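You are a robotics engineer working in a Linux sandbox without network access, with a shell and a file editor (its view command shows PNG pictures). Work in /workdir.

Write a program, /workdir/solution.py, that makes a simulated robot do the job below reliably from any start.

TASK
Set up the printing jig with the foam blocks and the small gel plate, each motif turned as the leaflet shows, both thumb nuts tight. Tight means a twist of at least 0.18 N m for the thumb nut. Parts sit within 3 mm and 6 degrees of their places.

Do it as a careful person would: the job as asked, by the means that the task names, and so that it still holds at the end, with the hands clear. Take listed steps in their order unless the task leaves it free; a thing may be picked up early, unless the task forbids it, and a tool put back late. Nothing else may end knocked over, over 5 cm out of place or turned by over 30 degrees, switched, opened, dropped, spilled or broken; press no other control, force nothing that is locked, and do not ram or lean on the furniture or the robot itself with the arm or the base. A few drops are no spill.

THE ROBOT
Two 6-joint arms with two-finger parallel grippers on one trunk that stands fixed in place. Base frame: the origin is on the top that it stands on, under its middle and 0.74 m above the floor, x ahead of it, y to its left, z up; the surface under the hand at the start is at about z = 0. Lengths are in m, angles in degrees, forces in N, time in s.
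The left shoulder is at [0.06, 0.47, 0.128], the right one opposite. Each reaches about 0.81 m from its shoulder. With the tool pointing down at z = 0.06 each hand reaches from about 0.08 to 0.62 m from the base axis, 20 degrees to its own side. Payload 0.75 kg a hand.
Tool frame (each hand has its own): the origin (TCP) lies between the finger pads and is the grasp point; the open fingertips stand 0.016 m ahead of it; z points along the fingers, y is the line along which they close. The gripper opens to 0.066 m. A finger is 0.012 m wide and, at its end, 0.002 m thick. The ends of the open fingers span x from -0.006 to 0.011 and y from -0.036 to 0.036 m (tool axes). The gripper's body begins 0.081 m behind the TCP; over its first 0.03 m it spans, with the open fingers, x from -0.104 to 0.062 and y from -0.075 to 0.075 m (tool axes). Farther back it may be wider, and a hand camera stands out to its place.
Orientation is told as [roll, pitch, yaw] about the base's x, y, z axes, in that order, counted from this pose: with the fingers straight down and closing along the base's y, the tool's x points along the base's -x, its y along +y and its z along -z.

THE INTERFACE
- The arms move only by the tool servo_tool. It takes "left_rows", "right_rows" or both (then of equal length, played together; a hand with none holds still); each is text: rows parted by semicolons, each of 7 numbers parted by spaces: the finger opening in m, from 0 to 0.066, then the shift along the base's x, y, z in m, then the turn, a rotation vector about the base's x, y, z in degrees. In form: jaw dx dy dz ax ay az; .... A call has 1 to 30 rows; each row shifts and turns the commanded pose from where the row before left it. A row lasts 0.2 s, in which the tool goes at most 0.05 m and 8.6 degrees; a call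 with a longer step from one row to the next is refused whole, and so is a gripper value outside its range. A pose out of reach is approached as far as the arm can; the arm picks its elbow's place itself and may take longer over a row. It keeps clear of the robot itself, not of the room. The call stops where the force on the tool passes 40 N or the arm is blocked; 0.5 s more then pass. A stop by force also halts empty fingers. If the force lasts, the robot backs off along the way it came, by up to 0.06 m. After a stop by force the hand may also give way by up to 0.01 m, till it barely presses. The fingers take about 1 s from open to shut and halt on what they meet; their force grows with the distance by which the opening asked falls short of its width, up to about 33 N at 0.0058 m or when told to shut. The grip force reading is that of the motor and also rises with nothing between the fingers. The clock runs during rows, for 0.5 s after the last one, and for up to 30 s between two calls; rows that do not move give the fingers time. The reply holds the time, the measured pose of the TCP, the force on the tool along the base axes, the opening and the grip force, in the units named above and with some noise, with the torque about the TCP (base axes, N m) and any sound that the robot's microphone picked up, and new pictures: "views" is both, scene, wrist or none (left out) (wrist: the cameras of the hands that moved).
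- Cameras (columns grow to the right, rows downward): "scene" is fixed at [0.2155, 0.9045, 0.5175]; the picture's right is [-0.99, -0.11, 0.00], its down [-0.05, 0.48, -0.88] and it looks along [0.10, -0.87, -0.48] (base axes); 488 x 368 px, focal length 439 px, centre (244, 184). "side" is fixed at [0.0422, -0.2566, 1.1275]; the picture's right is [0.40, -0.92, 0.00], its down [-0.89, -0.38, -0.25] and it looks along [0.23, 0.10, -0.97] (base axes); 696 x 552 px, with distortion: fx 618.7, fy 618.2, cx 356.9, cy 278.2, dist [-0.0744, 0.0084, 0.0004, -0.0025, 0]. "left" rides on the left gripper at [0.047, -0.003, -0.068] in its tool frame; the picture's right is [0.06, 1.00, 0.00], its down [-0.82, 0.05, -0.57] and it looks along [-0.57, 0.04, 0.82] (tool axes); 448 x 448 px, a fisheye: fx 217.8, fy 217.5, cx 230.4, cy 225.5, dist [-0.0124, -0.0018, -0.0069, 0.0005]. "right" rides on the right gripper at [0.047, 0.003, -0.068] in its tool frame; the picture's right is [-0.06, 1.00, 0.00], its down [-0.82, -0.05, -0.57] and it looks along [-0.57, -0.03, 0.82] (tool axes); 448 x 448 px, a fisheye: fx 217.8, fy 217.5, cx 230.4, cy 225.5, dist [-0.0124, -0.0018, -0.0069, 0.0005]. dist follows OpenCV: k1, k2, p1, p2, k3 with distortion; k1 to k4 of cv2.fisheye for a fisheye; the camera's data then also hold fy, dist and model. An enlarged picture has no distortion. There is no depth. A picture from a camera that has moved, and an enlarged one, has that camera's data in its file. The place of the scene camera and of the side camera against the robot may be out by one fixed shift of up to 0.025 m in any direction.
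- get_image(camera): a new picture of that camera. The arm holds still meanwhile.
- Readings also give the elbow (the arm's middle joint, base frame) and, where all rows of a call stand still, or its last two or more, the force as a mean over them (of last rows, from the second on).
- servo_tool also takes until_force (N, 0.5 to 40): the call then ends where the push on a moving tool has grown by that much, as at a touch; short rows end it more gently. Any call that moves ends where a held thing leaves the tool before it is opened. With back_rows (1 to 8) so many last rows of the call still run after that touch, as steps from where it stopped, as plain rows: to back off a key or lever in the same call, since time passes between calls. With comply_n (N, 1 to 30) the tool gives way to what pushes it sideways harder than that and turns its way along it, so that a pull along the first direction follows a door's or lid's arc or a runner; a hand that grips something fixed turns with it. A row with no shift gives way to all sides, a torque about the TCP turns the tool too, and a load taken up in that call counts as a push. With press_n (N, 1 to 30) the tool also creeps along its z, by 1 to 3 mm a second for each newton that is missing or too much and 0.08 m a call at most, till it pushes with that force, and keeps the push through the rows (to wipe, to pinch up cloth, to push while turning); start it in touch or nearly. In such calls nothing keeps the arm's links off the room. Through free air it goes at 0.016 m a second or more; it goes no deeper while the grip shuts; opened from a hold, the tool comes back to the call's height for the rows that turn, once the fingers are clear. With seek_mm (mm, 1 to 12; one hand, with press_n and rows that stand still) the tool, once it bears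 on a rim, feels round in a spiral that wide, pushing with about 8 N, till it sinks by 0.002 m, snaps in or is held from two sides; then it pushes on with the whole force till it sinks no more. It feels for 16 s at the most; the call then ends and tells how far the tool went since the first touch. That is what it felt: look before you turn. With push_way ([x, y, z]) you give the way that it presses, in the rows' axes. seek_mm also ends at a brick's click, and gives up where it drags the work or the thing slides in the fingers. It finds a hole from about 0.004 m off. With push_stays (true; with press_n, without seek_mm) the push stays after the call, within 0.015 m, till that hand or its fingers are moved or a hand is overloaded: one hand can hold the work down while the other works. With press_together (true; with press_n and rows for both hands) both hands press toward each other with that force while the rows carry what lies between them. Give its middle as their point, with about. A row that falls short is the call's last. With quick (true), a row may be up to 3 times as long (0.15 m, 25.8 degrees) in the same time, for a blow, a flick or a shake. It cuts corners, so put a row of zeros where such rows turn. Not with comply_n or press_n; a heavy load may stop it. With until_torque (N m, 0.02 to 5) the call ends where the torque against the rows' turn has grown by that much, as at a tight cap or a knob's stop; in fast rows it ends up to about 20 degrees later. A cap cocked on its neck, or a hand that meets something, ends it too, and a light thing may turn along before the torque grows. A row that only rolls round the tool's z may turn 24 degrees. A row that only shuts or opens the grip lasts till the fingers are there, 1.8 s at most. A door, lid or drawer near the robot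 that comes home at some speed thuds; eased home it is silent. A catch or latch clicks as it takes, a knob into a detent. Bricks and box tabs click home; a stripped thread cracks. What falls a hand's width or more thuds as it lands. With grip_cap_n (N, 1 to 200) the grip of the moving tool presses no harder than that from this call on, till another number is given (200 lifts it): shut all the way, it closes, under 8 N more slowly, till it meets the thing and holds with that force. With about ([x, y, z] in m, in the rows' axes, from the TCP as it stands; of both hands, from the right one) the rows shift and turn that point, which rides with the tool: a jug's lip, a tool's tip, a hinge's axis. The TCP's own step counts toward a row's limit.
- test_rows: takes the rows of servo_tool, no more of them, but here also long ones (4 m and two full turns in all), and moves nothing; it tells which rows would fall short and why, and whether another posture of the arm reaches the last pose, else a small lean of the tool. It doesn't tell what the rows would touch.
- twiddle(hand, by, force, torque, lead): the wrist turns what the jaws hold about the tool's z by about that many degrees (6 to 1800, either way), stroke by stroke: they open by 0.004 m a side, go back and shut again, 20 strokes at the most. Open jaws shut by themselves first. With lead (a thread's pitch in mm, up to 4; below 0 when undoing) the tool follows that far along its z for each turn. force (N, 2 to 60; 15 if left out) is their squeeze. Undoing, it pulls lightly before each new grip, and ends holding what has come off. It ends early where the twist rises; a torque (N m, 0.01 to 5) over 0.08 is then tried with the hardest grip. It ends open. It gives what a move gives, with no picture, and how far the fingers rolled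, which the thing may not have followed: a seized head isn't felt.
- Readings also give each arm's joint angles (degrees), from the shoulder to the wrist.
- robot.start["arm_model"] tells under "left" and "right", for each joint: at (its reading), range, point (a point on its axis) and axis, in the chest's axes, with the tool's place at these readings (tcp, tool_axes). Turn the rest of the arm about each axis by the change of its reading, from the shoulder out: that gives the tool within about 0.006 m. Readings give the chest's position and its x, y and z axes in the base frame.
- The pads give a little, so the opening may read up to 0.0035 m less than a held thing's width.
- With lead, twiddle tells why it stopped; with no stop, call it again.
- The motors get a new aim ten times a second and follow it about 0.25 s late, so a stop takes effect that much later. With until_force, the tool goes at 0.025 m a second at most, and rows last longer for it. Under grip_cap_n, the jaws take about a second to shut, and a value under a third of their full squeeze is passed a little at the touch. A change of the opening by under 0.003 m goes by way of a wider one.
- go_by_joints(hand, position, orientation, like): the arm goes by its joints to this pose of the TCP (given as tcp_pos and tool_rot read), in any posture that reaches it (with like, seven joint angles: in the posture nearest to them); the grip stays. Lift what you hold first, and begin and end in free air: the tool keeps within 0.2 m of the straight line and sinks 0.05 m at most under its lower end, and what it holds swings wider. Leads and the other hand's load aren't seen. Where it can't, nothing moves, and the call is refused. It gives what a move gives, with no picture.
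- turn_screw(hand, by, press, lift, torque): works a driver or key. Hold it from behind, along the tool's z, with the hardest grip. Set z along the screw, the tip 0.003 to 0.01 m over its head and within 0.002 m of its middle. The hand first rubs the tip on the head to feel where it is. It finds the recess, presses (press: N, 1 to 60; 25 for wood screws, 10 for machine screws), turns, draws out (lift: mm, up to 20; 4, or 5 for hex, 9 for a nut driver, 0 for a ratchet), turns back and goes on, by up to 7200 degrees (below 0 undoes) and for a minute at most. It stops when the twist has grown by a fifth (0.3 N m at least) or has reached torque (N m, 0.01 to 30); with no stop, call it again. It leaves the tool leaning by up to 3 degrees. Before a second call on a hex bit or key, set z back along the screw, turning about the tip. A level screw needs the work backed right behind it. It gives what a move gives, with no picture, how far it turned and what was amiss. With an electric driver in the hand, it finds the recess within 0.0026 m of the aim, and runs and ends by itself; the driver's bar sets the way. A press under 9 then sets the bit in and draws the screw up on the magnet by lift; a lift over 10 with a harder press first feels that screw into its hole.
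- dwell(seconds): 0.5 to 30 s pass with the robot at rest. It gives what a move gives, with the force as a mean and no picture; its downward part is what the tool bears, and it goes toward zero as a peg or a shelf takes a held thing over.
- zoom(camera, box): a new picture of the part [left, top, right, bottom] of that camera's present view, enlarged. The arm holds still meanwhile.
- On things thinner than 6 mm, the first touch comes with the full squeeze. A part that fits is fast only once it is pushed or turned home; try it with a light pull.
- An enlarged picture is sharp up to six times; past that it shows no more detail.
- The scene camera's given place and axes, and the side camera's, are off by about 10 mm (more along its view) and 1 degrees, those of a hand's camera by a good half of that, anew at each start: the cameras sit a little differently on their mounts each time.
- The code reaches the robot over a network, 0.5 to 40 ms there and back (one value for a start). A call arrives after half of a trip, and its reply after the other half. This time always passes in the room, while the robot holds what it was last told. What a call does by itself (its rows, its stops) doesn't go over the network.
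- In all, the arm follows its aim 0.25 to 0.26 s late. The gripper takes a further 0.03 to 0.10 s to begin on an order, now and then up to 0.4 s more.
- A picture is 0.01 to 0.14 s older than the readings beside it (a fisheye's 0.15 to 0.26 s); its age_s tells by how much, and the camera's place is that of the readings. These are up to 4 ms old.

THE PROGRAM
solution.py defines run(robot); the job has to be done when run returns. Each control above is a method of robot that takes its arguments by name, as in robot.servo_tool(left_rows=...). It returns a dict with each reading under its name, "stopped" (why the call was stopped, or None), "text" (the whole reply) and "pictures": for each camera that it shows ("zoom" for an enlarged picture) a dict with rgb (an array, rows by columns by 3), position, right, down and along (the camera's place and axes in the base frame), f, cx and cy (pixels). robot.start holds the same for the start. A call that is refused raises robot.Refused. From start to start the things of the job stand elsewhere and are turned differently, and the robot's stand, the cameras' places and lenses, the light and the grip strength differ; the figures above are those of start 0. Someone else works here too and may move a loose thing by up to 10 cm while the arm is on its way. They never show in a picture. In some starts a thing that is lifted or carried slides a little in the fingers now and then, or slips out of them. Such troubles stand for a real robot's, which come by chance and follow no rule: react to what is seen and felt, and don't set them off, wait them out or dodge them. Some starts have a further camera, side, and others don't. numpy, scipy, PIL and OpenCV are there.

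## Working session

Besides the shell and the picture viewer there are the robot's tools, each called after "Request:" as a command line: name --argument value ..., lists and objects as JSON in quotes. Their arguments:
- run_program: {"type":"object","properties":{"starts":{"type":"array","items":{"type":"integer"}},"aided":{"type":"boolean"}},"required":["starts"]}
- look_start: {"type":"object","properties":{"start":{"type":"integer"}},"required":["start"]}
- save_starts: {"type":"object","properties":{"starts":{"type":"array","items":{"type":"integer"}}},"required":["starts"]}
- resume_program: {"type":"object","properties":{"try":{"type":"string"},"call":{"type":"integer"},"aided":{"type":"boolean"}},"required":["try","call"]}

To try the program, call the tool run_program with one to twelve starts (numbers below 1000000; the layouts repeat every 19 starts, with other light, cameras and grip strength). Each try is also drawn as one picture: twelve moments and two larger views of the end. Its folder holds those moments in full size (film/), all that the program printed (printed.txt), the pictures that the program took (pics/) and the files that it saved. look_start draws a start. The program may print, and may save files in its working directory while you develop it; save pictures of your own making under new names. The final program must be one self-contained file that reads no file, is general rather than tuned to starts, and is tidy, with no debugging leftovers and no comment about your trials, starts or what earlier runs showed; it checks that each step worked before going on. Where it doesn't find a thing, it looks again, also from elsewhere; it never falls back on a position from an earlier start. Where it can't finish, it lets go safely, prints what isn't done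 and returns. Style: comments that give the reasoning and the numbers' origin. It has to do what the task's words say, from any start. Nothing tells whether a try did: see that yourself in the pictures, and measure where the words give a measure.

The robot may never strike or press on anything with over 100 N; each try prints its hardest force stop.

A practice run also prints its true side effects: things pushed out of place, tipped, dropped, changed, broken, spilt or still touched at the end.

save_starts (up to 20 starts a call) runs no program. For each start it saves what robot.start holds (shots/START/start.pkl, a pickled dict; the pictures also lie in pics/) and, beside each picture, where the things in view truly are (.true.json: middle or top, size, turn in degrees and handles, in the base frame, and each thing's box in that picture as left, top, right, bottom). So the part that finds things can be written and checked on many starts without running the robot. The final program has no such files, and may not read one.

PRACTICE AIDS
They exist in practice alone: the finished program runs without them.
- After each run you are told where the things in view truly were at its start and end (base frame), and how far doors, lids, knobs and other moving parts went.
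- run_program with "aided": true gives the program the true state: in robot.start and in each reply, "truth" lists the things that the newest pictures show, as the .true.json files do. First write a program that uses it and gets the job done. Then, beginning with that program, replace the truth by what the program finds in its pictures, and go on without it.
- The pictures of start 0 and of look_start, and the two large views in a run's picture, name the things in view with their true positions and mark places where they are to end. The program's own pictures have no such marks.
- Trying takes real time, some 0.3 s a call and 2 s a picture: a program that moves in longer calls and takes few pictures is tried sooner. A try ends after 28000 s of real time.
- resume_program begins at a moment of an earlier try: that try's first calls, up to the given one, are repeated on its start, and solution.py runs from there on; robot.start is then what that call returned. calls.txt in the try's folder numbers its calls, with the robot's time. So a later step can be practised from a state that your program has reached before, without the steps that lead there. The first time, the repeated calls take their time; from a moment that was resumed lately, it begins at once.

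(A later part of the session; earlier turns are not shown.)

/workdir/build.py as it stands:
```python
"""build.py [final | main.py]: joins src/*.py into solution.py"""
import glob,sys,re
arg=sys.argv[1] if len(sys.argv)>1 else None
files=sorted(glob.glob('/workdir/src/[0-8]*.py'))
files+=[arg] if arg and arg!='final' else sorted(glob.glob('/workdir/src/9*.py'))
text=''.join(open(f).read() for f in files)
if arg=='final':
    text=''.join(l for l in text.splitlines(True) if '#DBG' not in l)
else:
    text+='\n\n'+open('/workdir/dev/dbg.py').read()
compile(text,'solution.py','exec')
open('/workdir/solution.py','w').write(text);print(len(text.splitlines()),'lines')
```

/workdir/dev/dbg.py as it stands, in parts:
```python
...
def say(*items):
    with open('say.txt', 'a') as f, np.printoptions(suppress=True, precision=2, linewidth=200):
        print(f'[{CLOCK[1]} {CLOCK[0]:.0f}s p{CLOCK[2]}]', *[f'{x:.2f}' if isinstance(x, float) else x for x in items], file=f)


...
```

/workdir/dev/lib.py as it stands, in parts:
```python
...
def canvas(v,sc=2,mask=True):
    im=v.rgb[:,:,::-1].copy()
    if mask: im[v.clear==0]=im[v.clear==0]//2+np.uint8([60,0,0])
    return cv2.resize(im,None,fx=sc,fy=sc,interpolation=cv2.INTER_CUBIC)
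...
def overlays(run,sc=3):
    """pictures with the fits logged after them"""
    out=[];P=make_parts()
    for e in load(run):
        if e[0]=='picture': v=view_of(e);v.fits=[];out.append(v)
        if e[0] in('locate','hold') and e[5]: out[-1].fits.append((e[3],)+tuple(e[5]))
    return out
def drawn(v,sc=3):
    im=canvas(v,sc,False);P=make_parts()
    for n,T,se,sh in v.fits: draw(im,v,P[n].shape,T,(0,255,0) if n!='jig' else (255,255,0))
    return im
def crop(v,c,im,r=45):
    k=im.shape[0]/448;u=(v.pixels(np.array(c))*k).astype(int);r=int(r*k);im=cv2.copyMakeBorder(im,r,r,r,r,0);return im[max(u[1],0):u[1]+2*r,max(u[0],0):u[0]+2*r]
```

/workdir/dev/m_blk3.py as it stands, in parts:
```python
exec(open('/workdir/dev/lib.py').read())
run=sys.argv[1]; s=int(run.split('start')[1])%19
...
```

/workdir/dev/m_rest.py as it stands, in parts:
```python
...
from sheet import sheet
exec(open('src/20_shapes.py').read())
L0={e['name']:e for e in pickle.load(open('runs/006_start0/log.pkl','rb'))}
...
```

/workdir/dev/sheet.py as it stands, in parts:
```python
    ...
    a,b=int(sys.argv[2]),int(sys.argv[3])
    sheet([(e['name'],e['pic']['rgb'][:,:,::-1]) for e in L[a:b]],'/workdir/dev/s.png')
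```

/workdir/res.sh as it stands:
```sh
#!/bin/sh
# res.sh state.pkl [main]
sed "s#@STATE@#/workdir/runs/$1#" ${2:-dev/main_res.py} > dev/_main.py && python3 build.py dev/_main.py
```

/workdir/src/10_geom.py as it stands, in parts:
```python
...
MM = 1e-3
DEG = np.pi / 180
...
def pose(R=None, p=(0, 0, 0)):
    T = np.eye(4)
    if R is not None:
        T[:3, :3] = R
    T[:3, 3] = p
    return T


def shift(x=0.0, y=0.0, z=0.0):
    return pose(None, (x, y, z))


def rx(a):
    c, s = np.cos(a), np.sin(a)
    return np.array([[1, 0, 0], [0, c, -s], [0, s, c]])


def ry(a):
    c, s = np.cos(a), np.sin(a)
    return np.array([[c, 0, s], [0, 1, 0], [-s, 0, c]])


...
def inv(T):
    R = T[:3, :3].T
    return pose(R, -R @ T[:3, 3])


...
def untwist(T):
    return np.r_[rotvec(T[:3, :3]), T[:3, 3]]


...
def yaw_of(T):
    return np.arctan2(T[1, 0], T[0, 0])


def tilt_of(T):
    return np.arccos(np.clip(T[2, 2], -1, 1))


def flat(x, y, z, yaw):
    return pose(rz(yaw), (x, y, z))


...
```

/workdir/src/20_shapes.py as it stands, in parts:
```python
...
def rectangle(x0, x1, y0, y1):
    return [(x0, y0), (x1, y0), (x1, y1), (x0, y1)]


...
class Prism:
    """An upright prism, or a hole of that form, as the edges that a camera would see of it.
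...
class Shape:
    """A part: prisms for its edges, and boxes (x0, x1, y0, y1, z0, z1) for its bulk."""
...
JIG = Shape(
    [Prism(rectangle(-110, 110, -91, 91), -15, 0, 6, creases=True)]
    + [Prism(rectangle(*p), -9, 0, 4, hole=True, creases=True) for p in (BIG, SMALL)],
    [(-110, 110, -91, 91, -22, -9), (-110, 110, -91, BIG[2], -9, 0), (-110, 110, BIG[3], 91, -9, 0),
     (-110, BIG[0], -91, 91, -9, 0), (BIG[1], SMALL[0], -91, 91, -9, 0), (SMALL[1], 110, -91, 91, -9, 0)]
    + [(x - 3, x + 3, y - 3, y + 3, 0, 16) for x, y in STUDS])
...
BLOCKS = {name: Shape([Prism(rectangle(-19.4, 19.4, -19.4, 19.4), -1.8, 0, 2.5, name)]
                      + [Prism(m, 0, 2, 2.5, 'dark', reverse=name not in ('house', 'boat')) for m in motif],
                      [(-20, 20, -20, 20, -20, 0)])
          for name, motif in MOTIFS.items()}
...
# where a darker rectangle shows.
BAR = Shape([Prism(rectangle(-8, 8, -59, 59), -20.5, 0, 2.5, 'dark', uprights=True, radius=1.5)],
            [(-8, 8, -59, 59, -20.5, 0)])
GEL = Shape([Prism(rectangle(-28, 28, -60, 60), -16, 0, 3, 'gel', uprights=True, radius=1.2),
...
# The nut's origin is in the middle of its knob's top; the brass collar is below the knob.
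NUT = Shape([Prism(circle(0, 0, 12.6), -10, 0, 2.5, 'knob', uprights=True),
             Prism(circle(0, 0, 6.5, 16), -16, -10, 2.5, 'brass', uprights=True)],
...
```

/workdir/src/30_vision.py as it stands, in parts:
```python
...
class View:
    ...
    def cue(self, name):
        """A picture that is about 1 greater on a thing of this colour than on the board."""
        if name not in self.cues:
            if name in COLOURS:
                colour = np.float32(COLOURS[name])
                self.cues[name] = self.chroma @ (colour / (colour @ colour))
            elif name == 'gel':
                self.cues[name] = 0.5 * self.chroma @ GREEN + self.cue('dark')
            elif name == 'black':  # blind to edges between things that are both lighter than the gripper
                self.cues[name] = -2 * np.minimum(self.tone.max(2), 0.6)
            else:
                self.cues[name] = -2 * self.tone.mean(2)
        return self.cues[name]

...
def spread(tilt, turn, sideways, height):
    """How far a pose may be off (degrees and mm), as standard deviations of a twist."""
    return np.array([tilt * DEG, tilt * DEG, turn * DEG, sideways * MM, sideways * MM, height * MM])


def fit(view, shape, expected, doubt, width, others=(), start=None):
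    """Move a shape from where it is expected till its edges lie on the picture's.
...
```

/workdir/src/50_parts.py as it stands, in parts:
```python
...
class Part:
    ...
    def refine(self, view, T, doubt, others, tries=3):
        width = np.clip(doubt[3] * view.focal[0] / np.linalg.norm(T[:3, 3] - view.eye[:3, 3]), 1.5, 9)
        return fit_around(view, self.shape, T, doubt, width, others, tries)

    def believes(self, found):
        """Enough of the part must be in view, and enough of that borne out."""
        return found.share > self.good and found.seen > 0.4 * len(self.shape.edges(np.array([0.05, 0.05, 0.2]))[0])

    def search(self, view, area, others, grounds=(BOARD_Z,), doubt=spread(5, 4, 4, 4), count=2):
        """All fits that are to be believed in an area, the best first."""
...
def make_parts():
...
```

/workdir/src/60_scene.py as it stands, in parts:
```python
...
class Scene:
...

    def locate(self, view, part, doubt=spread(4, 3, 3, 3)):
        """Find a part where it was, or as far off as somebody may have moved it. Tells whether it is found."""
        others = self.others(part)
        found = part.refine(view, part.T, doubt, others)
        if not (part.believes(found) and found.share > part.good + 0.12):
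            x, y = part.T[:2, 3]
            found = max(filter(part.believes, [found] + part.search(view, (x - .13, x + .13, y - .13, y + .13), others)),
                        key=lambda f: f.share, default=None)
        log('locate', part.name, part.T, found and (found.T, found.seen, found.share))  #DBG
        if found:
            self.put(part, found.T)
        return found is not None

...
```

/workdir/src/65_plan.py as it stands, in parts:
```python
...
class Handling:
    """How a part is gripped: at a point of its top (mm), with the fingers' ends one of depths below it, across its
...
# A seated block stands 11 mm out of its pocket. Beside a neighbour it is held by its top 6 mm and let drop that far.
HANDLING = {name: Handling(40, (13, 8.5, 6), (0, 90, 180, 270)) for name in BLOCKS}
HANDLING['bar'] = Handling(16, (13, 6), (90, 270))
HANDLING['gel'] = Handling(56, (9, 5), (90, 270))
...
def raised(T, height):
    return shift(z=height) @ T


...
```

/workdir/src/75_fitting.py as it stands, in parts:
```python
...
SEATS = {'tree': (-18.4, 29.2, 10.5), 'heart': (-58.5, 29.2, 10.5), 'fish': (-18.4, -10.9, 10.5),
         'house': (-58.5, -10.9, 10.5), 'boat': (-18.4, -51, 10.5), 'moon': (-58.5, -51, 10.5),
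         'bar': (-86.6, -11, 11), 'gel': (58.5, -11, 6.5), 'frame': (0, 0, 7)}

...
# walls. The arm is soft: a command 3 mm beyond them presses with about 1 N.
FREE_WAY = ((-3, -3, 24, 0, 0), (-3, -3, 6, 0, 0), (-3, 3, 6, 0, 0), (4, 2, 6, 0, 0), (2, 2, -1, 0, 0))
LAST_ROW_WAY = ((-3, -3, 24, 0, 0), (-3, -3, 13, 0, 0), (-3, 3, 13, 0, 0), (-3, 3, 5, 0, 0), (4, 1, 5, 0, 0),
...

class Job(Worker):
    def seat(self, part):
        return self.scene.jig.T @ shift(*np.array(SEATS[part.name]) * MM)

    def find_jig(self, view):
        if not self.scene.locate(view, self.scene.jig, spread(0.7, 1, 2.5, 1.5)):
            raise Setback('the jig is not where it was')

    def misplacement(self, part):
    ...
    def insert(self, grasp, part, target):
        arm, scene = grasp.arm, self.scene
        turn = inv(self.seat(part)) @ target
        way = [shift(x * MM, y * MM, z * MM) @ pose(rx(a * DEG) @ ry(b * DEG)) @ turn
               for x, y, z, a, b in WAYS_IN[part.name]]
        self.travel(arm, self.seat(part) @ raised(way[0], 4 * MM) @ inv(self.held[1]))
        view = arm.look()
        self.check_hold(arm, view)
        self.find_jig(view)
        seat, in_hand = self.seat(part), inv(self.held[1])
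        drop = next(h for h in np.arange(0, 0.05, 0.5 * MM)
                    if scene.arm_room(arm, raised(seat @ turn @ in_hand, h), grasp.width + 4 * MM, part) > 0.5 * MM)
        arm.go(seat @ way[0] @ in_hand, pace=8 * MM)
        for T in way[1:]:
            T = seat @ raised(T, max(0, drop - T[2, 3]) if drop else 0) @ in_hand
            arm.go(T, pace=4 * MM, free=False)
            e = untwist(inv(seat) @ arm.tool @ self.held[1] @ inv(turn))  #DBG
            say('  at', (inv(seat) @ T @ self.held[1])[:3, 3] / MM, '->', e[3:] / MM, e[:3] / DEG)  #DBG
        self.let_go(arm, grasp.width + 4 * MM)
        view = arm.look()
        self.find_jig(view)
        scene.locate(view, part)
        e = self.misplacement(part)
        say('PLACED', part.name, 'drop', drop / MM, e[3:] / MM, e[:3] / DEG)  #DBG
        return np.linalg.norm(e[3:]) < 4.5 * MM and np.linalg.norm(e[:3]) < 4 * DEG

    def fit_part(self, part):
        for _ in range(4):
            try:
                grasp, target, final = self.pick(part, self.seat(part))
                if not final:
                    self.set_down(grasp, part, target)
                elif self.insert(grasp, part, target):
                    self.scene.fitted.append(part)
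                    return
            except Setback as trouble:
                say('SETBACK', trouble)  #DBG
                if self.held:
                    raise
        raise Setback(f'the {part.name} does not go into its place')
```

Request:
resume_program --try "013_start1" --call 51

```text
start 1: the program ran to its end; ended at 349 s after 148 calls; force stops 0; side effects: none; picture: runs/014_start1/film.png
truly, at the start (base frame, m): printing jig middle [0.314, 0.002, 0.025], turned -90.0 degrees; pink heart block middle [0.232, 0.377, 0.017], turned 7.0 degrees; green tree block middle [0.436, 0.361, 0.017], turned -131.0 degrees; yellow house block middle [0.397, 0.277, 0.017], turned -166.0 degrees; blue fish block middle [0.161, 0.12, 0.017], turned -59.0 degrees; purple moon block middle [0.391, 0.198, 0.017], turned -91.0 degrees; orange boat block middle [0.304, 0.16, 0.017], turned 177.0 degrees; black lock bar middle [0.157, 0.273, 0.016], turned 50.0 degrees; small gel plate middle [0.266, 0.508, 0.015], turned -161.0 degrees; red paper frame middle [0.289, -0.318, 0.025], turned 171.0 degrees; thumb nut middle [0.173, -0.162, 0.014], turned 127.0 degrees; thumb nut middle [0.285, -0.506, 0.008], turned 9.0 degrees; white work board middle [0.423, 0.002, 0.007], turned -90.0 degrees; leaflet middle [0.572, 0.002, 0.139], turned -90.0 degrees
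truly, at the end (base frame, m): printing jig middle [0.314, 0.002, 0.025], turned -90.0 degrees; pink heart block middle [0.344, 0.06, 0.029], turned -90.0 degrees; green tree block middle [0.344, 0.02, 0.029], turned -90.0 degrees; yellow house block middle [0.304, 0.061, 0.029], turned -90.0 degrees; blue fish block middle [0.304, 0.02, 0.029], turned -90.0 degrees; purple moon block middle [0.263, 0.062, 0.029], turned -90.0 degrees; orange boat block middle [0.265, 0.02, 0.029], turned -90.0 degrees; black lock bar middle [0.157, 0.273, 0.016], turned 50.0 degrees; small gel plate middle [0.266, 0.508, 0.015], turned -161.0 degrees; red paper frame middle [0.289, -0.318, 0.025], turned 171.0 degrees; thumb nut middle [0.173, -0.162, 0.014], turned 127.0 degrees; thumb nut middle [0.285, -0.506, 0.008], turned 9.0 degrees; white work board middle [0.423, 0.002, 0.007], turned -90.0 degrees; leaflet middle [0.572, 0.002, 0.139], turned -90.0 degrees
nt call last):
  File "solution.py", line 1327, in run
    job.fit_part(job.scene.parts[name])
    ~~~~~~~~~~~~^^^^^^^^^^^^^^^^^^^^^^^
  File "solution.py", line 1319, in fit_part
    raise Setback(f'the {part.name} does not go into its place')
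<run_path>.Setback: the bar does not go into its place
```

```bash
cd /workdir; grep -v '^ ' runs/014_start1/say.txt | cut -c1-170
```

```text
[51 118s p22] plan tree ('left', 0, 0, 8.5) 2.25
[56 133s p23] seen tree [1.16 0.91 0.57] [0.34 0.28 1.84] tilt 1.19 z 25.14 0.05
[60 139s p23] grip [-0.07 -0.09  0.49] width 38.70
[62 143s p24] hold tree 87 0.77 [-0.69 -0.12  0.14] [-0.65 -0.4   0.19] tip in part [ 0.61  0.73 -9.88] w 38.70
[64 146s p24]   at [-3. -3.  6.] -> [-3.02 -3.35  4.65] [ 0.12 -0.02  0.05]
[65 148s p24]   at [-3.  3.  6.] -> [-3.88 -0.11  2.42] [-0.39  0.56 -0.06]
[66 149s p24]   at [4. 2. 6.] -> [-0.14  0.13  1.76] [-0.82  1.15  0.11]
[67 150s p24]   at [ 2.  2. -1.] -> [-0.2   0.01  1.29] [-0.3   0.56  0.03]
[71 154s p25] PLACED tree drop 0.00 [ 0.4   0.34 -0.66] [0.59 1.11 0.25]
[71 154s p25] plan heart ('left', 0, 0, 8.5) 2.25
[73 160s p26] seen heart [-0.13 -0.11  0.51] [ 0.12 -0.21  3.02] tilt 1.48 z 25.95 0.05
[78 166s p26] grip [0.27 0.81 0.09] width 39.10
[80 172s p27] hold heart 84 0.80 [ 1.08 -0.52  0.27] [-0.36 -0.38  0.05] tip in part [-0.14  0.56 -8.48] w 39.10
[82 175s p27]   at [-3. -3.  6.] -> [-1.82 -2.16  7.93] [ 0.11 -0.37  0.12]
[83 176s p27]   at [-3.  3.  6.] -> [-2.49 -0.2   4.88] [-0.3   0.11 -0.19]
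[84 178s p27]   at [4. 2. 6.] -> [0.24 0.03 4.61] [-0.62  0.71 -0.01]
[85 179s p27]   at [ 2.  2. -1.] -> [0.33 0.09 0.98] [-0.31  0.52  0.  ]
[89 182s p28] PLACED heart drop 0.00 [ 0.81  0.4  -0.54] [-0.23  0.72  0.12]
[89 182s p28] plan fish ('left', 90, 0, 8.5) 2.25
[91 190s p29] seen fish [-1.56  0.27  0.01] [ 0.43 -0.09  3.72] tilt 1.24 z 26.09 0.05
[95 196s p29] grip [-0.85 -0.39 -0.03] width 38.80
[97 199s p30] hold fish 82 0.81 [ 0.63 -0.11 -0.17] [0.33 0.01 0.51] tip in part [-0.76  0.73 -9.72] w 38.80
[99 202s p30]   at [-3. -3.  6.] -> [-1.52 -2.79  6.91] [ 0.17 -0.08 -0.  ]
[100 203s p30]   at [-3.  3.  6.] -> [-2.73  0.98  5.75] [-0.13 -0.   -0.21]
[101 204s p30]   at [4. 2. 6.] -> [0.65 0.67 5.45] [-0.24  0.2  -0.02]
[102 206s p30]   at [ 2.  2. -1.] -> [0.72 1.07 0.74] [-0.24  0.4  -0.11]
[106 210s p31] PLACED fish drop 0.00 [ 0.45  0.92 -0.34] [ 0.18  0.06 -0.04]
[106 210s p31] plan house ('left', 0, 0, 6) 11.00
[109 220s p32] seen house [ 3.29 -2.6  -0.91] [-0.47 -0.53  2.95] tilt 0.92 z 24.45 0.05
[113 226s p32] grip [-0.58 -0.11 -0.09] width 38.80
[115 230s p33] hold house 94 0.81 [ 1.16 -0.23  0.23] [-0.4  -0.85  0.33] tip in part [ 0.64  0.55 -6.86] w 38.80
[117 233s p33]   at [-3.  -3.   7.5] -> [-2.21 -1.91  8.99] [ 0.01 -0.34  0.13]
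[118 234s p33]   at [-3.   3.   7.5] -> [-2.98 -1.19  7.36] [-0.5   0.24 -0.09]
[119 236s p33]   at [4.  2.  7.5] -> [ 0.69 -1.32  6.68] [-0.61  0.94 -0.11]
[120 237s p33]   at [2.  2.  7.5] -> [ 0.53 -0.98  7.25] [-0.41  0.64 -0.21]
[124 240s p34] PLACED house drop 7.50 [ 0.16 -2.56  1.54] [ 1.81  3.05 -0.33]
[124 240s p34] plan boat ('left', 90, 0, 8.5) 2.25
[126 243s p35] seen boat [-2.47  2.27  0.62] [0.97 0.95 0.64] tilt 0.42 z 25.14 0.05
[129 247s p35] grip [-0.69 -0.54 -0.47] width 38.60
[131 253s p36] hold boat 98 0.82 [-0.49  0.12  0.08] [ 1.35 -0.65  0.69] tip in part [-0.68  1.44 -9.11] w 38.60
[133 256s p36]   at [-2.47 -3.37 12.5 ] -> [-2.11 -3.52 12.82] [-0.01  0.02 -0.01]
[134 257s p36]   at [-2.47  2.63 12.5 ] -> [-3.64  1.25 11.95] [-0.21  0.3  -0.11]
[135 258s p36]   at [-2.47  2.63  4.5 ] -> [-1.94  1.72  5.73] [-0.1  -0.09 -0.1 ]
[136 260s p36]   at [4.53 0.63 4.5 ] -> [0.37 1.68 3.43] [-0.32  0.71  0.  ]
[137 261s p36]   at [ 2.53 -0.37 -1.5 ] -> [0.18 1.85 0.68] [0.09 0.42 0.12]
[141 265s p37] SETBACK the jig is not where it was
[141 265s p37] plan boat ('left', 90, 0, 6) 3.50
[143 268s p38] seen boat [-0.34  0.26  0.06] [-0.48 -0.42 -0.78] tilt 0.35 z 37.93 0.05
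[148 274s p38] grip [0.18 2.12 1.72] width 38.90
[150 276s p39] hold boat 100 0.84 [-0.01 -0.07  0.07] [-0.36 -0.37  0.22] tip in part [-0.72  0.29 -6.34] w 38.90
[152 278s p39]   at [-3.01 -3.12 12.84] -> [-1.49 -3.98 14.31] [-0.14 -0.27 -0.04]
[153 280s p39]   at [-3.01  2.88 12.84] -> [-3.06  1.5  13.22] [-0.25  0.11 -0.05]
[154 281s p39]   at [-3.01  2.88  4.84] -> [-1.53  1.75  6.92] [-0.23 -0.29 -0.13]
[155 282s p39]   at [3.99 0.88 4.84] -> [0.81 1.87 4.55] [-0.05  0.63  0.27]
[156 283s p39]   at [ 1.99 -0.12 -1.16] -> [ 0.52  1.64 -0.47] [0.16 0.33 0.19]
[160 287s p40] SETBACK the jig is not where it was
[160 287s p40] plan boat ('left', 270, 0, 6) 3.84
[163 298s p41] seen boat [ 1.23 -0.02 -0.27] [-0.14  0.05  0.29] tilt 1.27 z 38.32 0.05
[168 306s p41] grip [-0.54  0.73 -0.1 ] width 38.60
[170 307s p42] hold boat 101 0.78 [-0.94  0.29  0.07] [-1.04 -0.02 -0.18] tip in part [ 0.67 -0.94 -5.73] w 38.60
[172 310s p42]   at [-3. -3. 13.] -> [-2.63 -3.22 13.  ] [-0.08  0.15 -0.13]
[173 311s p42]   at [-3.  3. 13.] -> [-4.06  1.17 11.43] [-0.18  0.34 -0.12]
[174 312s p42]   at [-3.  3.  5.] -> [-2.14  1.24  5.51] [-0.17 -0.06 -0.21]
[175 313s p42]   at [4. 1. 5.] -> [-0.3   1.19  3.09] [-0.39  0.74 -0.11]
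[176 314s p42]   at [ 2.  0. -1.] -> [-0.24  0.98 -0.22] [-0.08  0.65  0.01]
[180 319s p43] PLACED boat drop 0.00 [ 0.54  0.93 -0.59] [ 1.33  0.6  -0.03]
[180 319s p43] plan moon ('left', 90, 0, 6) 11.00
[183 329s p44] seen moon [ 0.9   1.26 -0.66] [ 2.06 -0.11  3.69] tilt 1.64 z 25.64 0.05
[187 335s p44] grip [-0.22 -0.19  0.6 ] width 38.50
[189 338s p45] hold moon 88 0.81 [-0.15  0.6   0.03] [ 0.11 -1.24  0.33] tip in part [-0.59  1.19 -6.02] w 38.50
[191 341s p45]   at [-3. -3. 13.] -> [-2.92 -2.27 12.95] [ 0.04  0.15 -0.04]
[192 342s p45]   at [-3.  3. 13.] -> [-3.92  1.3  11.07] [-0.16  0.24  0.16]
[193 343s p45]   at [-3.   3.   6.5] -> [-2.46  1.35  6.68] [-0.14 -0.26  0.08]
[194 344s p45]   at [4.  1.  6.5] -> [-1.34  1.3   4.85] [-0.26  0.75  0.07]
[195 346s p45]   at [ 2.  -0.   6.5] -> [-0.27  1.24  8.14] [-0.06  0.35  0.17]
[199 349s p46] PLACED moon drop 6.50 [-1.13 -0.7   0.96] [-2.17 -1.1   0.27]
[199 349s p46] SETBACK no grasp brings the bar to its place
[199 349s p46] SETBACK no grasp brings the bar to its place
[199 349s p46] SETBACK no grasp brings the bar to its place
[199 349s p46] SETBACK no grasp brings the bar to its place
[199 349s p46] Traceback (most recent call last):
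<run_path>.Setback: the bar does not go into its place
```

```bash
cd /workdir && cat dev/sheet.py && cat > dev/show.py <<'E'
"""show.py run call,call,... [scale] : logged pictures with their fits"""
exec(open('/workdir/dev/lib.py').read())
run=sys.argv[1]; want=[int(c) for c in sys.argv[2].split(',')]; sc=float(sys.argv[3]) if len(sys.argv)>3 else 1.2
V=overlays(run); ims=[]
for c in want:
    v=min(V,key=lambda v:abs(v.call-c)); im=drawn(v,3)
    if len(sys.argv)>4:
        l,t,r,b=[3*int(x) for x in sys.argv[4].split(',')]; im=im[t:b,l:r]
    im=cv2.resize(im,None,fx=sc/3,fy=sc/3,interpolation=cv2.INTER_AREA)
    cv2.putText(im,str(v.call),(2,14),0,0.5,(0,255,255)); ims.append(im)
    print(v.call,[(n,se,round(sh,2)) for n,T,se,sh in v.fits])
n=max(1,min(len(ims),1600//ims[0].shape[1]))
while len(ims)%n: ims.append(ims[0]*0)
cv2.imwrite('/workdir/dev/s.png',np.vstack([np.hstack(ims[i:i+n]) for i in range(0,len(ims),n)]))
E
python3 dev/show.py 014_start1 124,141,199 1.18
```

```text
import sys,pickle,cv2,numpy as np
def sheet(ims,out,cols=4,sz=448):
    o=[]
    for n,im in ims:
        im=cv2.resize(im,(sz,sz),interpolation=cv2.INTER_AREA if im.shape[0]>sz else cv2.INTER_CUBIC).copy()
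        cv2.putText(im,n,(3,16),0,0.55,(0,255,255),1,cv2.LINE_AA);o.append(im)
    while len(o)%cols:o.append(o[0]*0)
    cv2.imwrite(out,np.vstack([np.hstack(o[i:i+cols]) for i in range(0,len(o),cols)]))
if __name__=='__main__':
    L=pickle.load(open(sys.argv[1],'rb'))
    a,b=int(sys.argv[2]),int(sys.argv[3])
    sheet([(e['name'],e['pic']['rgb'][:,:,::-1]) for e in L[a:b]],'/workdir/dev/s.png')
124 [('jig', 274, np.float64(0.81)), ('house', 103, np.float64(0.76))]
141 []
199 [('jig', 238, np.float64(0.83)), ('moon', 97, np.float64(0.82))]
```

View /workdir/dev/s.png

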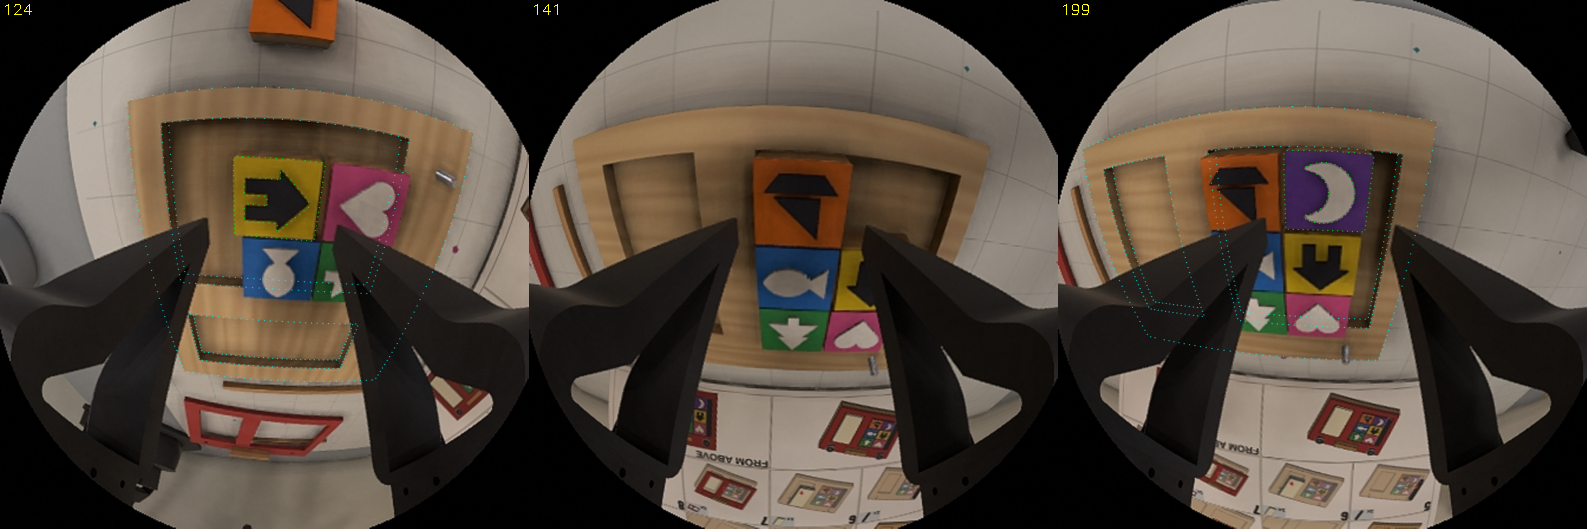

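```bash
cd /workdir && python3 - <<'E'
p='src/75_fitting.py';s=open(p).read()
a=s.index("FREE_WAY =");b=s.index("class Job")
s=s[:a]+'''WALL_WAY = ((-3, -3, 24), (-3, -3, 6), (-3, 3, 6), (4, 2, 6), (2, 2, -1))
ROW_WAY = ((-3, -3, 24), (-3, -3, 13.5), (-3, 3, 13.5), (-3, 3, 5), (4, 1, 5), (2, 0, -1))
NOOK_WAY = ((-3, -3, 24), (-3, -3, 13.5), (-3, 3, 13.5), (4, 2.5, 13.5), (2, 2, -1))
WAYS_IN = {'tree': WALL_WAY, 'heart': WALL_WAY, 'fish': WALL_WAY, 'house': NOOK_WAY, 'boat': ROW_WAY, 'moon': NOOK_WAY,
           'bar': ((-4, 0, 24), (-4, 0, 13.5), (4, 0, 13.5), (3, 0, -1)),
           'gel': ((-3, -3, 20, -2, 4), (-3, -3, 9.5, -2, 4), (-3, 4, 9.5, -2, 4), (4, 3, 9.5, -2, 4),
                   (3, 3, 3, -0.5, 1), (2, 2, -1)),
           'frame': ((0, 0, 21), (0, 0, 12), (0, 0, -1))}


def waypoint(x, y, z, about_x=0, about_y=0):
    return pose(rx(about_x * DEG) @ ry(about_y * DEG), np.array([x, y, z]) * MM)


'''+s[b:]
s=s.replace('''        way = [shift(x * MM, y * MM, z * MM) @ pose(rx(a * DEG) @ ry(b * DEG)) @ turn
               for x, y, z, a, b in WAYS_IN[part.name]]''','''        way = [waypoint(*point) @ turn for point in WAYS_IN[part.name]]''')
s=s.replace("raised(T, max(0, drop - T[2, 3]) if drop else 0)","raised(T, max(0, drop - 2.5 * MM - T[2, 3]))")
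s=s.replace('''        if not self.scene.locate(view, self.scene.jig, spread(0.7, 1, 2.5, 1.5)):''','''        if not self.scene.locate(view, self.scene.jig, spread(0.7, 1, 2.5, 1.5), least=0.15):''')
s=s.replace('''                    self.scene.fitted.append(part)
''','''                    part.T = flat(*part.T[:2, 3], self.seat(part)[2, 3], yaw_of(part.T))
                    self.scene.fitted.append(part)
''')
s=s.replace("< 4.5 * MM and","< 3.5 * MM and")
open(p,'w').write(s)
p='src/50_parts.py';s=open(p).read()
s=s.replace('''    def believes(self, found):
        """Enough of the part must be in view, and enough of that borne out."""
        return found.share > self.good and found.seen > 0.4 * len(''','''    def believes(self, found, least=0.4):
        """Enough of the part must be in view, and enough of that borne out."""
        return found.share > self.good and found.seen > least * len(''')
open(p,'w').write(s)
p='src/60_scene.py';s=open(p).read()
s=s.replace("def locate(self, view, part, doubt=spread(4, 3, 3, 3)):","def locate(self, view, part, doubt=spread(4, 3, 3, 3), least=0.4):")
s=s.replace('''        if not (part.believes(found) and found.share > part.good + 0.12):
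            x, y = part.T[:2, 3]
            found = max(filter(part.believes, [found] + part.search(view, (x - .13, x + .13, y - .13, y + .13), others)),
                        key=lambda f: f.share, default=None)
''','''        fits = [found] if part.believes(found, least) else []
        if not fits or found.share < part.good + 0.12:
            say('  doubt', part.name, found.seen, found.share)  #DBG
            x, y = part.T[:2, 3]
            fits += part.search(view, (x - 0.13, x + 0.13, y - 0.13, y + 0.13), others)
        found = max(fits, key=lambda f: f.share, default=None)
''')
open(p,'w').write(s)
p='src/65_plan.py';s=open(p).read()
s=s.replace("(13, 8.5, 6)","(13, 8.5, 5)").replace("Handling(16, (13, 6)","Handling(16, (13, 5.5)")
open(p,'w').write(s)
E
ls runs/014_start1; ./res.sh 014_start1/state_fish_106.pkl; sed -n 104,108p runs/014_start1/calls.txt; head -3 runs/014_start1/calls.txt
```

```text
calls.txt
film
film.png
log.pkl
pics
printed.txt
say.txt
solution.py
state_boat_180.pkl
state_fish_106.pkl
state_heart_89.pkl
state_house_124.pkl
state_moon_199.pkl
state_tree_71.pkl
1398 lines
104 208.2 s servo_tool
105 209.7 s servo_tool
106 209.8 s get_image
107 217.9 s servo_tool
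108 220.0 s servo_tool
1 4.0 s servo_tool
2 8.0 s servo_tool
3 8.0 s get_image
```

Request:
resume_program --try "014_start1" --call 106

```text
start 1: the program ran to its end; ended at 331 s after 73 calls; force stops 0; side effects: none; picture: runs/015_start1/film.png
truly, at the start (base frame, m): printing jig middle [0.314, 0.002, 0.025], turned -90.0 degrees; pink heart block middle [0.232, 0.377, 0.017], turned 7.0 degrees; green tree block middle [0.436, 0.361, 0.017], turned -131.0 degrees; yellow house block middle [0.397, 0.277, 0.017], turned -166.0 degrees; blue fish block middle [0.161, 0.12, 0.017], turned -59.0 degrees; purple moon block middle [0.391, 0.198, 0.017], turned -91.0 degrees; orange boat block middle [0.304, 0.16, 0.017], turned 177.0 degrees; black lock bar middle [0.157, 0.273, 0.016], turned 50.0 degrees; small gel plate middle [0.266, 0.508, 0.015], turned -161.0 degrees; red paper frame middle [0.289, -0.318, 0.025], turned 171.0 degrees; thumb nut middle [0.173, -0.162, 0.014], turned 127.0 degrees; thumb nut middle [0.285, -0.506, 0.008], turned 9.0 degrees; white work board middle [0.423, 0.002, 0.007], turned -90.0 degrees; leaflet middle [0.572, 0.002, 0.139], turned -90.0 degrees
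truly, at the end (base frame, m): printing jig middle [0.314, 0.002, 0.025], turned -90.0 degrees; pink heart block middle [0.344, 0.06, 0.029], turned -90.0 degrees; green tree block middle [0.344, 0.02, 0.029], turned -90.0 degrees; yellow house block middle [0.304, 0.06, 0.029], turned -90.0 degrees; blue fish block middle [0.304, 0.02, 0.029], turned -90.0 degrees; purple moon block middle [0.263, 0.06, 0.029], turned -90.0 degrees; orange boat block middle [0.264, 0.02, 0.029], turned -90.0 degrees; black lock bar middle [0.302, 0.088, 0.028], turned -89.0 degrees; small gel plate middle [0.266, 0.508, 0.015], turned -161.0 degrees; red paper frame middle [0.289, -0.318, 0.025], turned 171.0 degrees; thumb nut middle [0.173, -0.162, 0.014], turned 127.0 degrees; thumb nut middle [0.285, -0.506, 0.008], turned 9.0 degrees; white work board middle [0.423, 0.002, 0.007], turned -90.0 degrees; leaflet middle [0.572, 0.002, 0.139], turned -90.0 degrees
nt call last):
  File "solution.py", line 1333, in run
    job.fit_part(job.scene.parts[name])
    ~~~~~~~~~~~~^^^^^^^^^^^^^^^^^^^^^^^
  File "solution.py", line 1325, in fit_part
    raise Setback(f'the {part.name} does not go into its place')
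<run_path>.Setback: the bar does not go into its place
```

```bash
cd /workdir && grep -v '^ ' runs/015_start1/say.txt | cut -c1-170 | grep -v 'grip \['
```

```text
[106 210s p31] plan house ('left', 0, 0, 5) 10.00
[109 220s p32] seen house [ 3.33 -2.6  -0.94] [-0.21 -0.6   2.84] tilt 0.89 z 24.32 0.05
[115 230s p33] hold house 94 0.81 [ 1.3  -0.39  0.21] [-0.35 -1.53  0.58] tip in part [ 0.15  0.58 -5.59] w 38.80
[117 233s p33]   at [-3.  -3.  13.5] -> [-2.39 -2.46 14.45] [-0.13 -0.13 -0.02]
[118 234s p33]   at [-3.   3.  13.5] -> [-2.74  0.69 12.37] [-0.43  0.16 -0.12]
[119 235s p33]   at [ 4.   2.5 13.5] -> [ 0.57  0.76 12.17] [-0.45  0.57  0.16]
[120 237s p33]   at [2. 2. 4.] -> [0.47 0.72 8.04] [-0.24  0.37  0.08]
[124 241s p34] PLACED house drop 6.50 [ 0.85 -0.89 -0.6 ] [-0.34  1.11  0.2 ]
[124 241s p34] plan boat ('left', 90, 0, 8.5) 2.25
[126 244s p35] seen boat [-2.53  2.17  0.59] [0.97 0.96 0.64] tilt 0.43 z 25.14 0.05
[131 255s p36] hold boat 99 0.83 [-0.34  0.38  0.17] [ 1.34 -0.8   0.3 ] tip in part [-0.66  1.79 -9.43] w 38.80
[133 257s p36]   at [-2.62 -3.12 13.29] -> [-2.55 -3.11 12.95] [-0.02 -0.18  0.12]
[134 259s p36]   at [-2.62  2.88 13.29] -> [-4.8   1.55 11.78] [-0.23  0.3   0.12]
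[135 260s p36]   at [-2.62  2.88  4.79] -> [-2.78  1.41  6.08] [-0.21 -0.2   0.03]
[136 261s p36]   at [4.38 0.88 4.79] -> [0.63 0.9  3.36] [-0.33  0.51  0.13]
[137 262s p36]   at [ 2.38 -0.12 -1.21] -> [0.32 1.43 0.53] [-0.12  0.41  0.15]
[141 266s p37] PLACED boat drop 0.00 [ 0.45  1.28 -0.71] [ 0.33  0.16 -0.1 ]
[141 266s p37] plan moon ('left', 0, 0, 5) 10.00
[143 273s p38] seen moon [ 2.09  2.66 -0.54] [ 2.15 -0.48  3.11] tilt 0.24 z 25.08 0.05
[148 281s p39] hold moon 89 0.83 [ 0.1   0.04 -0.32] [-0.68 -1.38  0.49] tip in part [ 1.19  0.66 -7.12] w 38.90
[150 283s p39]   at [-3.  -3.  13.5] -> [-1.72 -2.09 15.4 ] [ 0.24 -0.35  0.07]
[151 284s p39]   at [-3.   3.  13.5] -> [-2.78  0.98 13.84] [ 0.04  0.03 -0.14]
[152 286s p39]   at [ 4.   2.5 13.5] -> [ 0.42  1.21 13.68] [-0.29  0.73 -0.07]
[153 287s p39]   at [2.  2.  5.5] -> [0.52 0.76 9.74] [-0.07  0.44 -0.05]
[157 291s p40] PLACED moon drop 8.00 [0.04 0.33 1.81] [2.14 1.39 0.43]
[157 291s p40] plan bar ('left', 270, 0, 5.5) 9.75
[159 295s p41]   doubt bar 106 0.01
[159 295s p41] seen bar [-2.   -7.89  3.3 ] [ 68.2  -30.59   5.86] tilt 4.02 z 25.17 0.03
[159 295s p41] plan bar ('left', 270, 0, 5.5) 9.75
[161 298s p42] seen bar [-2.54  0.42  0.05] [-0.56  0.94 -2.34] tilt 4.92 z 22.78 0.03
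[168 312s p43] hold bar 85 0.81 [ 0.36  1.27 -0.19] [-1.93  0.26  0.45] tip in part [ 0.71 -0.32 -6.2 ] w 14.80
[170 314s p43]   at [-4.   0.  13.5] -> [-4.31  0.06 13.5 ] [ 0.1  -0.09 -0.06]
[171 316s p43]   at [ 4.   0.  13.5] -> [-0.03 -1.02 11.26] [-0.42  0.61 -0.07]
[172 317s p43]   at [3. 0. 4.] -> [ 0.14 -0.89  8.65] [-0.32  0.61 -0.06]
[176 321s p44] PLACED bar drop 6.50 [ 0.59 -1.84  9.65] [0.36 0.91 0.17]
[176 321s p44] plan bar ('left', 90, 0, 5.5) 9.75
[179 331s p45] seen bar [-2.35 -0.01 -0.06] [ 0.97  2.08 -3.72] tilt 2.37 z 45.16 None
[179 331s p45] SETBACK no grasp brings the bar to its place
[179 331s p45] SETBACK no grasp brings the bar to its place
[179 331s p45] SETBACK no grasp brings the bar to its place
[179 331s p45] Traceback (most recent call last):
<run_path>.Setback: the bar does not go into its place
```

```bash
cd /workdir && python3 dev/show.py 015_start1 161,168,176,179 2.6 70,60,375,300
```

```text
161 [('bar', 106, np.float64(0.82))]
168 [('bar', 85, np.float64(0.81)), ('jig', 102, np.float64(0.82))]
176 [('jig', 129, np.float64(0.84)), ('bar', 106, np.float64(0.76))]
179 [('bar', 106, np.float64(0.76))]
```

View /workdir/dev/s.png

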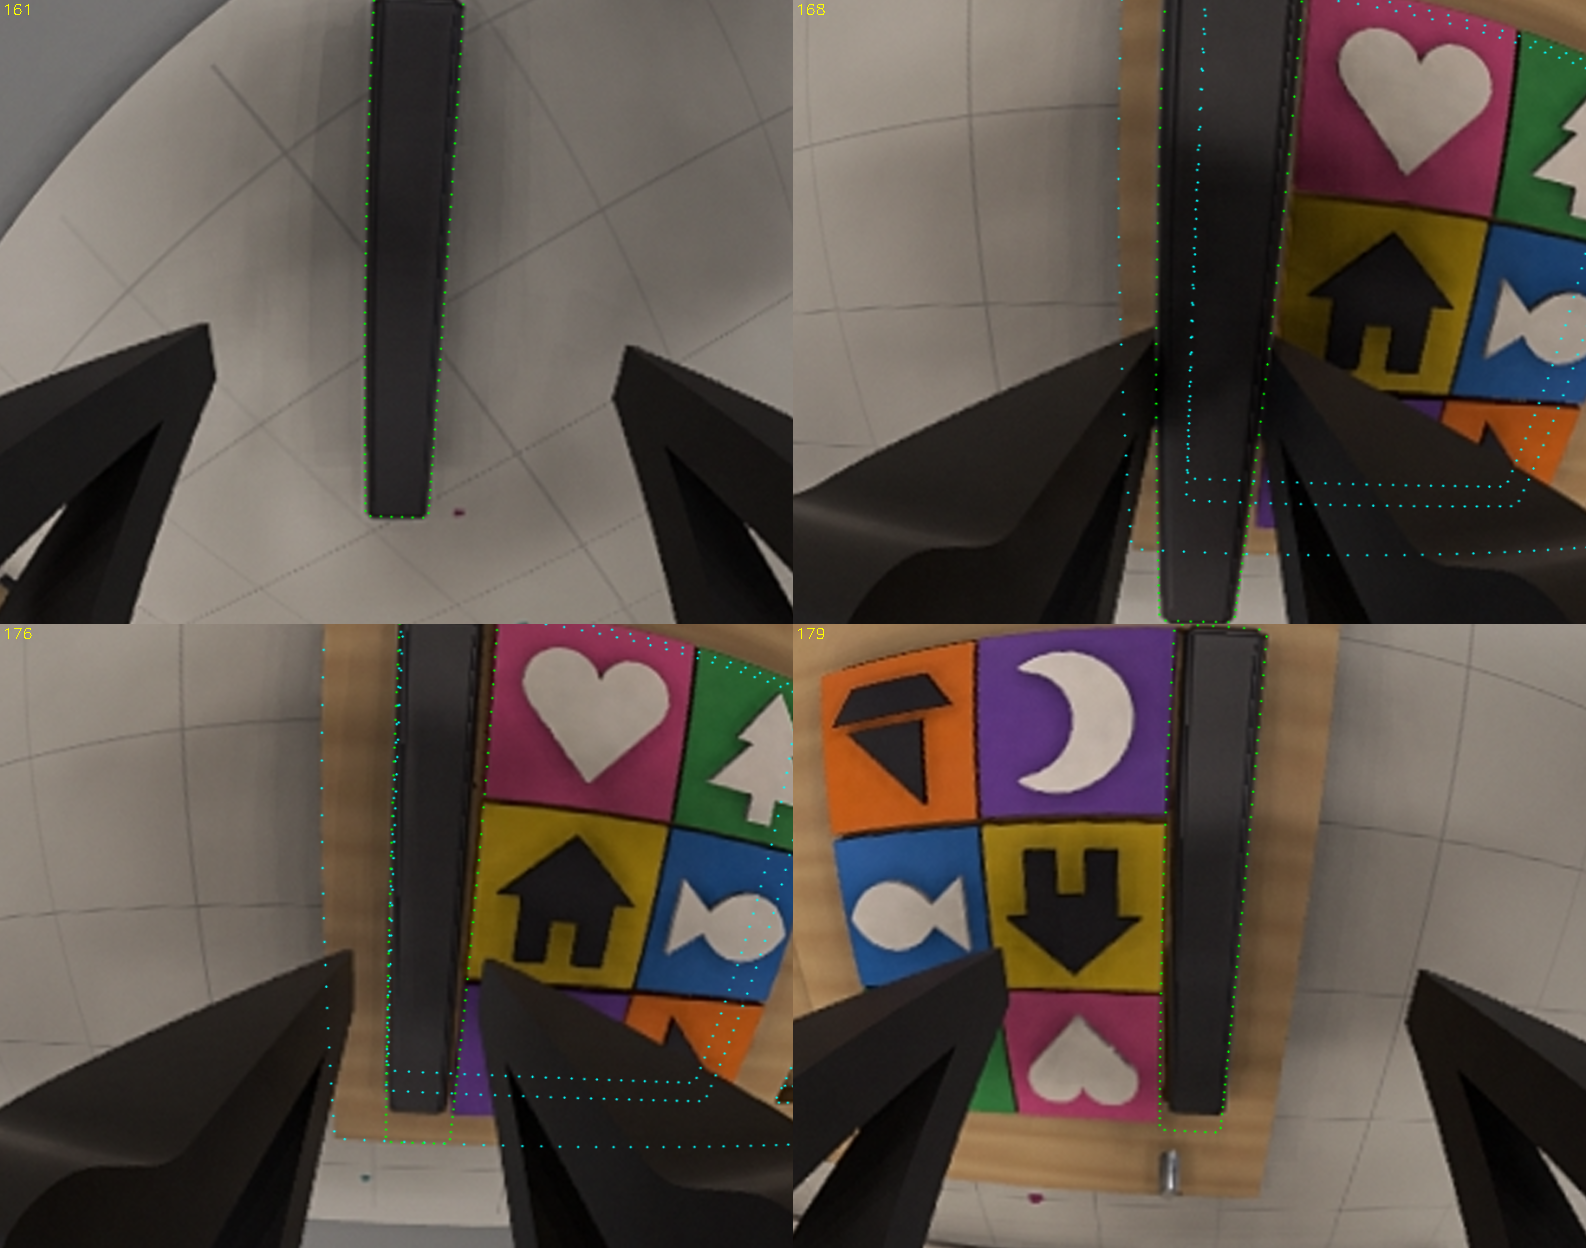

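```bash
cd /workdir && cat > dev/param.py <<'E'
exec(open('/workdir/dev/lib.py').read())
def scan(build,p0,cases,steps,doubt=spread(0.3,1,2,0.3),rounds=2):
    p=dict(p0)
    def score(p):
        sh=build(**p);return np.mean([fit(v,sh,T,doubt,1.5,o).share for v,T,o in cases])
    for r in range(rounds):
        for k,st in steps.items():
            vals=p[k]+st*np.arange(-3,4);sc=[score({**p,k:x}) for x in vals]
            p[k]=float(vals[np.argmax(sc)])
            if r==rounds-1: print(k,vals,np.round(sc,3))
    print(p,score(p));return p
E
cat > dev/m_bar.py <<'E'
exec(open('/workdir/dev/param.py').read())
V={v.call:v for v in overlays('015_start1')}
T=V[161].fits[0][1];T=flat(T[0,3],T[1,3],0.0265,yaw_of(T))
cases=[(V[c],fit(V[c],BAR,T,spread(.1,2,4,.1),4).T,[]) for c in (159,161)]
def build(w,l,h,r): return Shape([Prism(rectangle(-w,w,-l,l),-20.5,h,2.5,'dark',uprights=True,radius=r)],[(-w,w,-l,l,-20.5,h)])
scan(build,dict(w=8,l=59,h=0,r=1.5),cases,dict(w=.25,l=.4,h=.7,r=.5),rounds=3)
for c in (159,161):
    f=fit(V[c],BAR,cases[0][1],spread(4,3,3,3),3);print(f.T[:3,3]/MM,tilt_of(f.T)/DEG,f.share)
ims=[]
for c in (159,161):
    v=V[c];im=cv2.convertScaleAbs(canvas(v,4,False),alpha=2.2);ims.append(cv2.resize(crop(v,T[:3,3],im,125),(800,800)))
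cv2.imwrite('dev/s.png',np.hstack(ims))
E
python3 dev/m_bar.py
```

```text
w [6.75 7.   7.25 7.5  7.75 8.   8.25] [0.57 0.69 0.81 0.86 0.85 0.78 0.63]
l [57.8 58.2 58.6 59.  59.4 59.8 60.2] [0.8  0.84 0.86 0.86 0.86 0.84 0.82]
h [-2.8 -2.1 -1.4 -0.7  0.   0.7  1.4] [0.72 0.81 0.85 0.86 0.85 0.82 0.77]
r [0.  0.5 1.  1.5 2.  2.5 3. ] [0.82 0.84 0.86 0.86 0.85 0.83 0.79]
{'w': 7.5, 'l': 59.0, 'h': -0.7, 'r': 1.5} 0.8585593666668274
[223.69 303.16  24.82] 3.288534778951891 0.8507967616507122
[222.64 303.12  22.92] 3.279644599996241 0.8176612119442984
```

```bash
cd /workdir && python3 - <<'E'
p='src/20_shapes.py';s=open(p).read()
s=s.replace('''BAR = Shape([Prism(rectangle(-8, 8, -59, 59), -20.5, 0, 2.5, 'dark', uprights=True, radius=1.5)],
            [(-8, 8, -59, 59, -20.5, 0)])''','''BAR = Shape([Prism(rectangle(-7.55, 7.55, -59, 59), -20, 0, 2.5, 'soot', uprights=True, radius=1.5)],
            [(-8, 8, -59, 59, -20, 0)])''')
s=s.replace("2.5, 'knob', uprights","2.5, 'soot', uprights")
open(p,'w').write(s)
p='src/30_vision.py';s=open(p).read()
s=s.replace('''            elif name == 'black':''','''            elif name == 'soot':  # dark and colourless, unlike wood in a shadow
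                self.cues[name] = -np.maximum(self.light / 0.6, np.linalg.norm(self.chroma, axis=2) / 0.16).clip(0, 1.2)
            elif name == 'black':''')
open(p,'w').write(s)
p='src/75_fitting.py';s=open(p).read()
s=s.replace("'bar': (-86.6, -11, 11)","'bar': (-86.4, -11, 10.5)")
open(p,'w').write(s)
E
cat > dev/t7.py <<'E'
exec(open('/workdir/dev/lib.py').read())
V={v.call:v for v in overlays('015_start1')}
P=make_parts();J=[f for f in V[176].fits if f[0]=='jig'][0][1]
seat=J@shift(-.0864,-.011,.0105)
others=[(JIG,J)]+[(BLOCKS[n],J@shift(*np.array(SEATS[n])*MM)) for n in BLOCKS]
for c in (176,179):
  for z in (0,5,9):
    f=P['bar'].refine(V[c],raised(seat,z*MM),spread(4,3,3,3),others,3);print(c,z,untwist(inv(seat)@f.T)*np.repeat([1/DEG,1/MM],3),f.seen,f.share)
for c in (159,161,168):
    T=V[c].fits[0][1];f=P['bar'].refine(V[c],T,spread(4,3,3,3),[],3);print(c,f.T[:3,3]/MM,tilt_of(f.T)/DEG,f.share,(inv(T)@f.T)[:3,3]/MM)
E
python3 dev/t7.py
```

```text
176 0 [ 1.3  -0.18  0.24 -0.52 -1.86  0.01] 71 0.8067249057273561
176 5 [ 1.    0.04  0.29 -0.48 -0.42  1.37] 70 0.8003418371166965
176 9 [ 6.93 -0.17 -0.02 -0.2  -2.06  6.21] 95 0.7905250247155798
179 0 [-0.75  0.27  0.12  0.12 -0.87 -0.33] 59 0.849480350655317
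179 5 [-2.77  0.31  0.28  0.29 -0.33  1.35] 77 0.8147907001749498
179 9 [-4.49 -0.05  0.78  0.83  0.87  7.78] 106 0.6642508287989879
159 [223.28 302.58  26.18] 1.3935480614277873 0.856684780661619 [-0.25 -0.04  1.03]
161 [223.12 302.39  25.58] 3.1442915009037877 0.862774236115096 [ 0.01 -1.08  2.75]
168 [297.19  88.94  69.49] 3.118008748169438 0.8596332922449522 [-0.08 -1.12  2.34]
```

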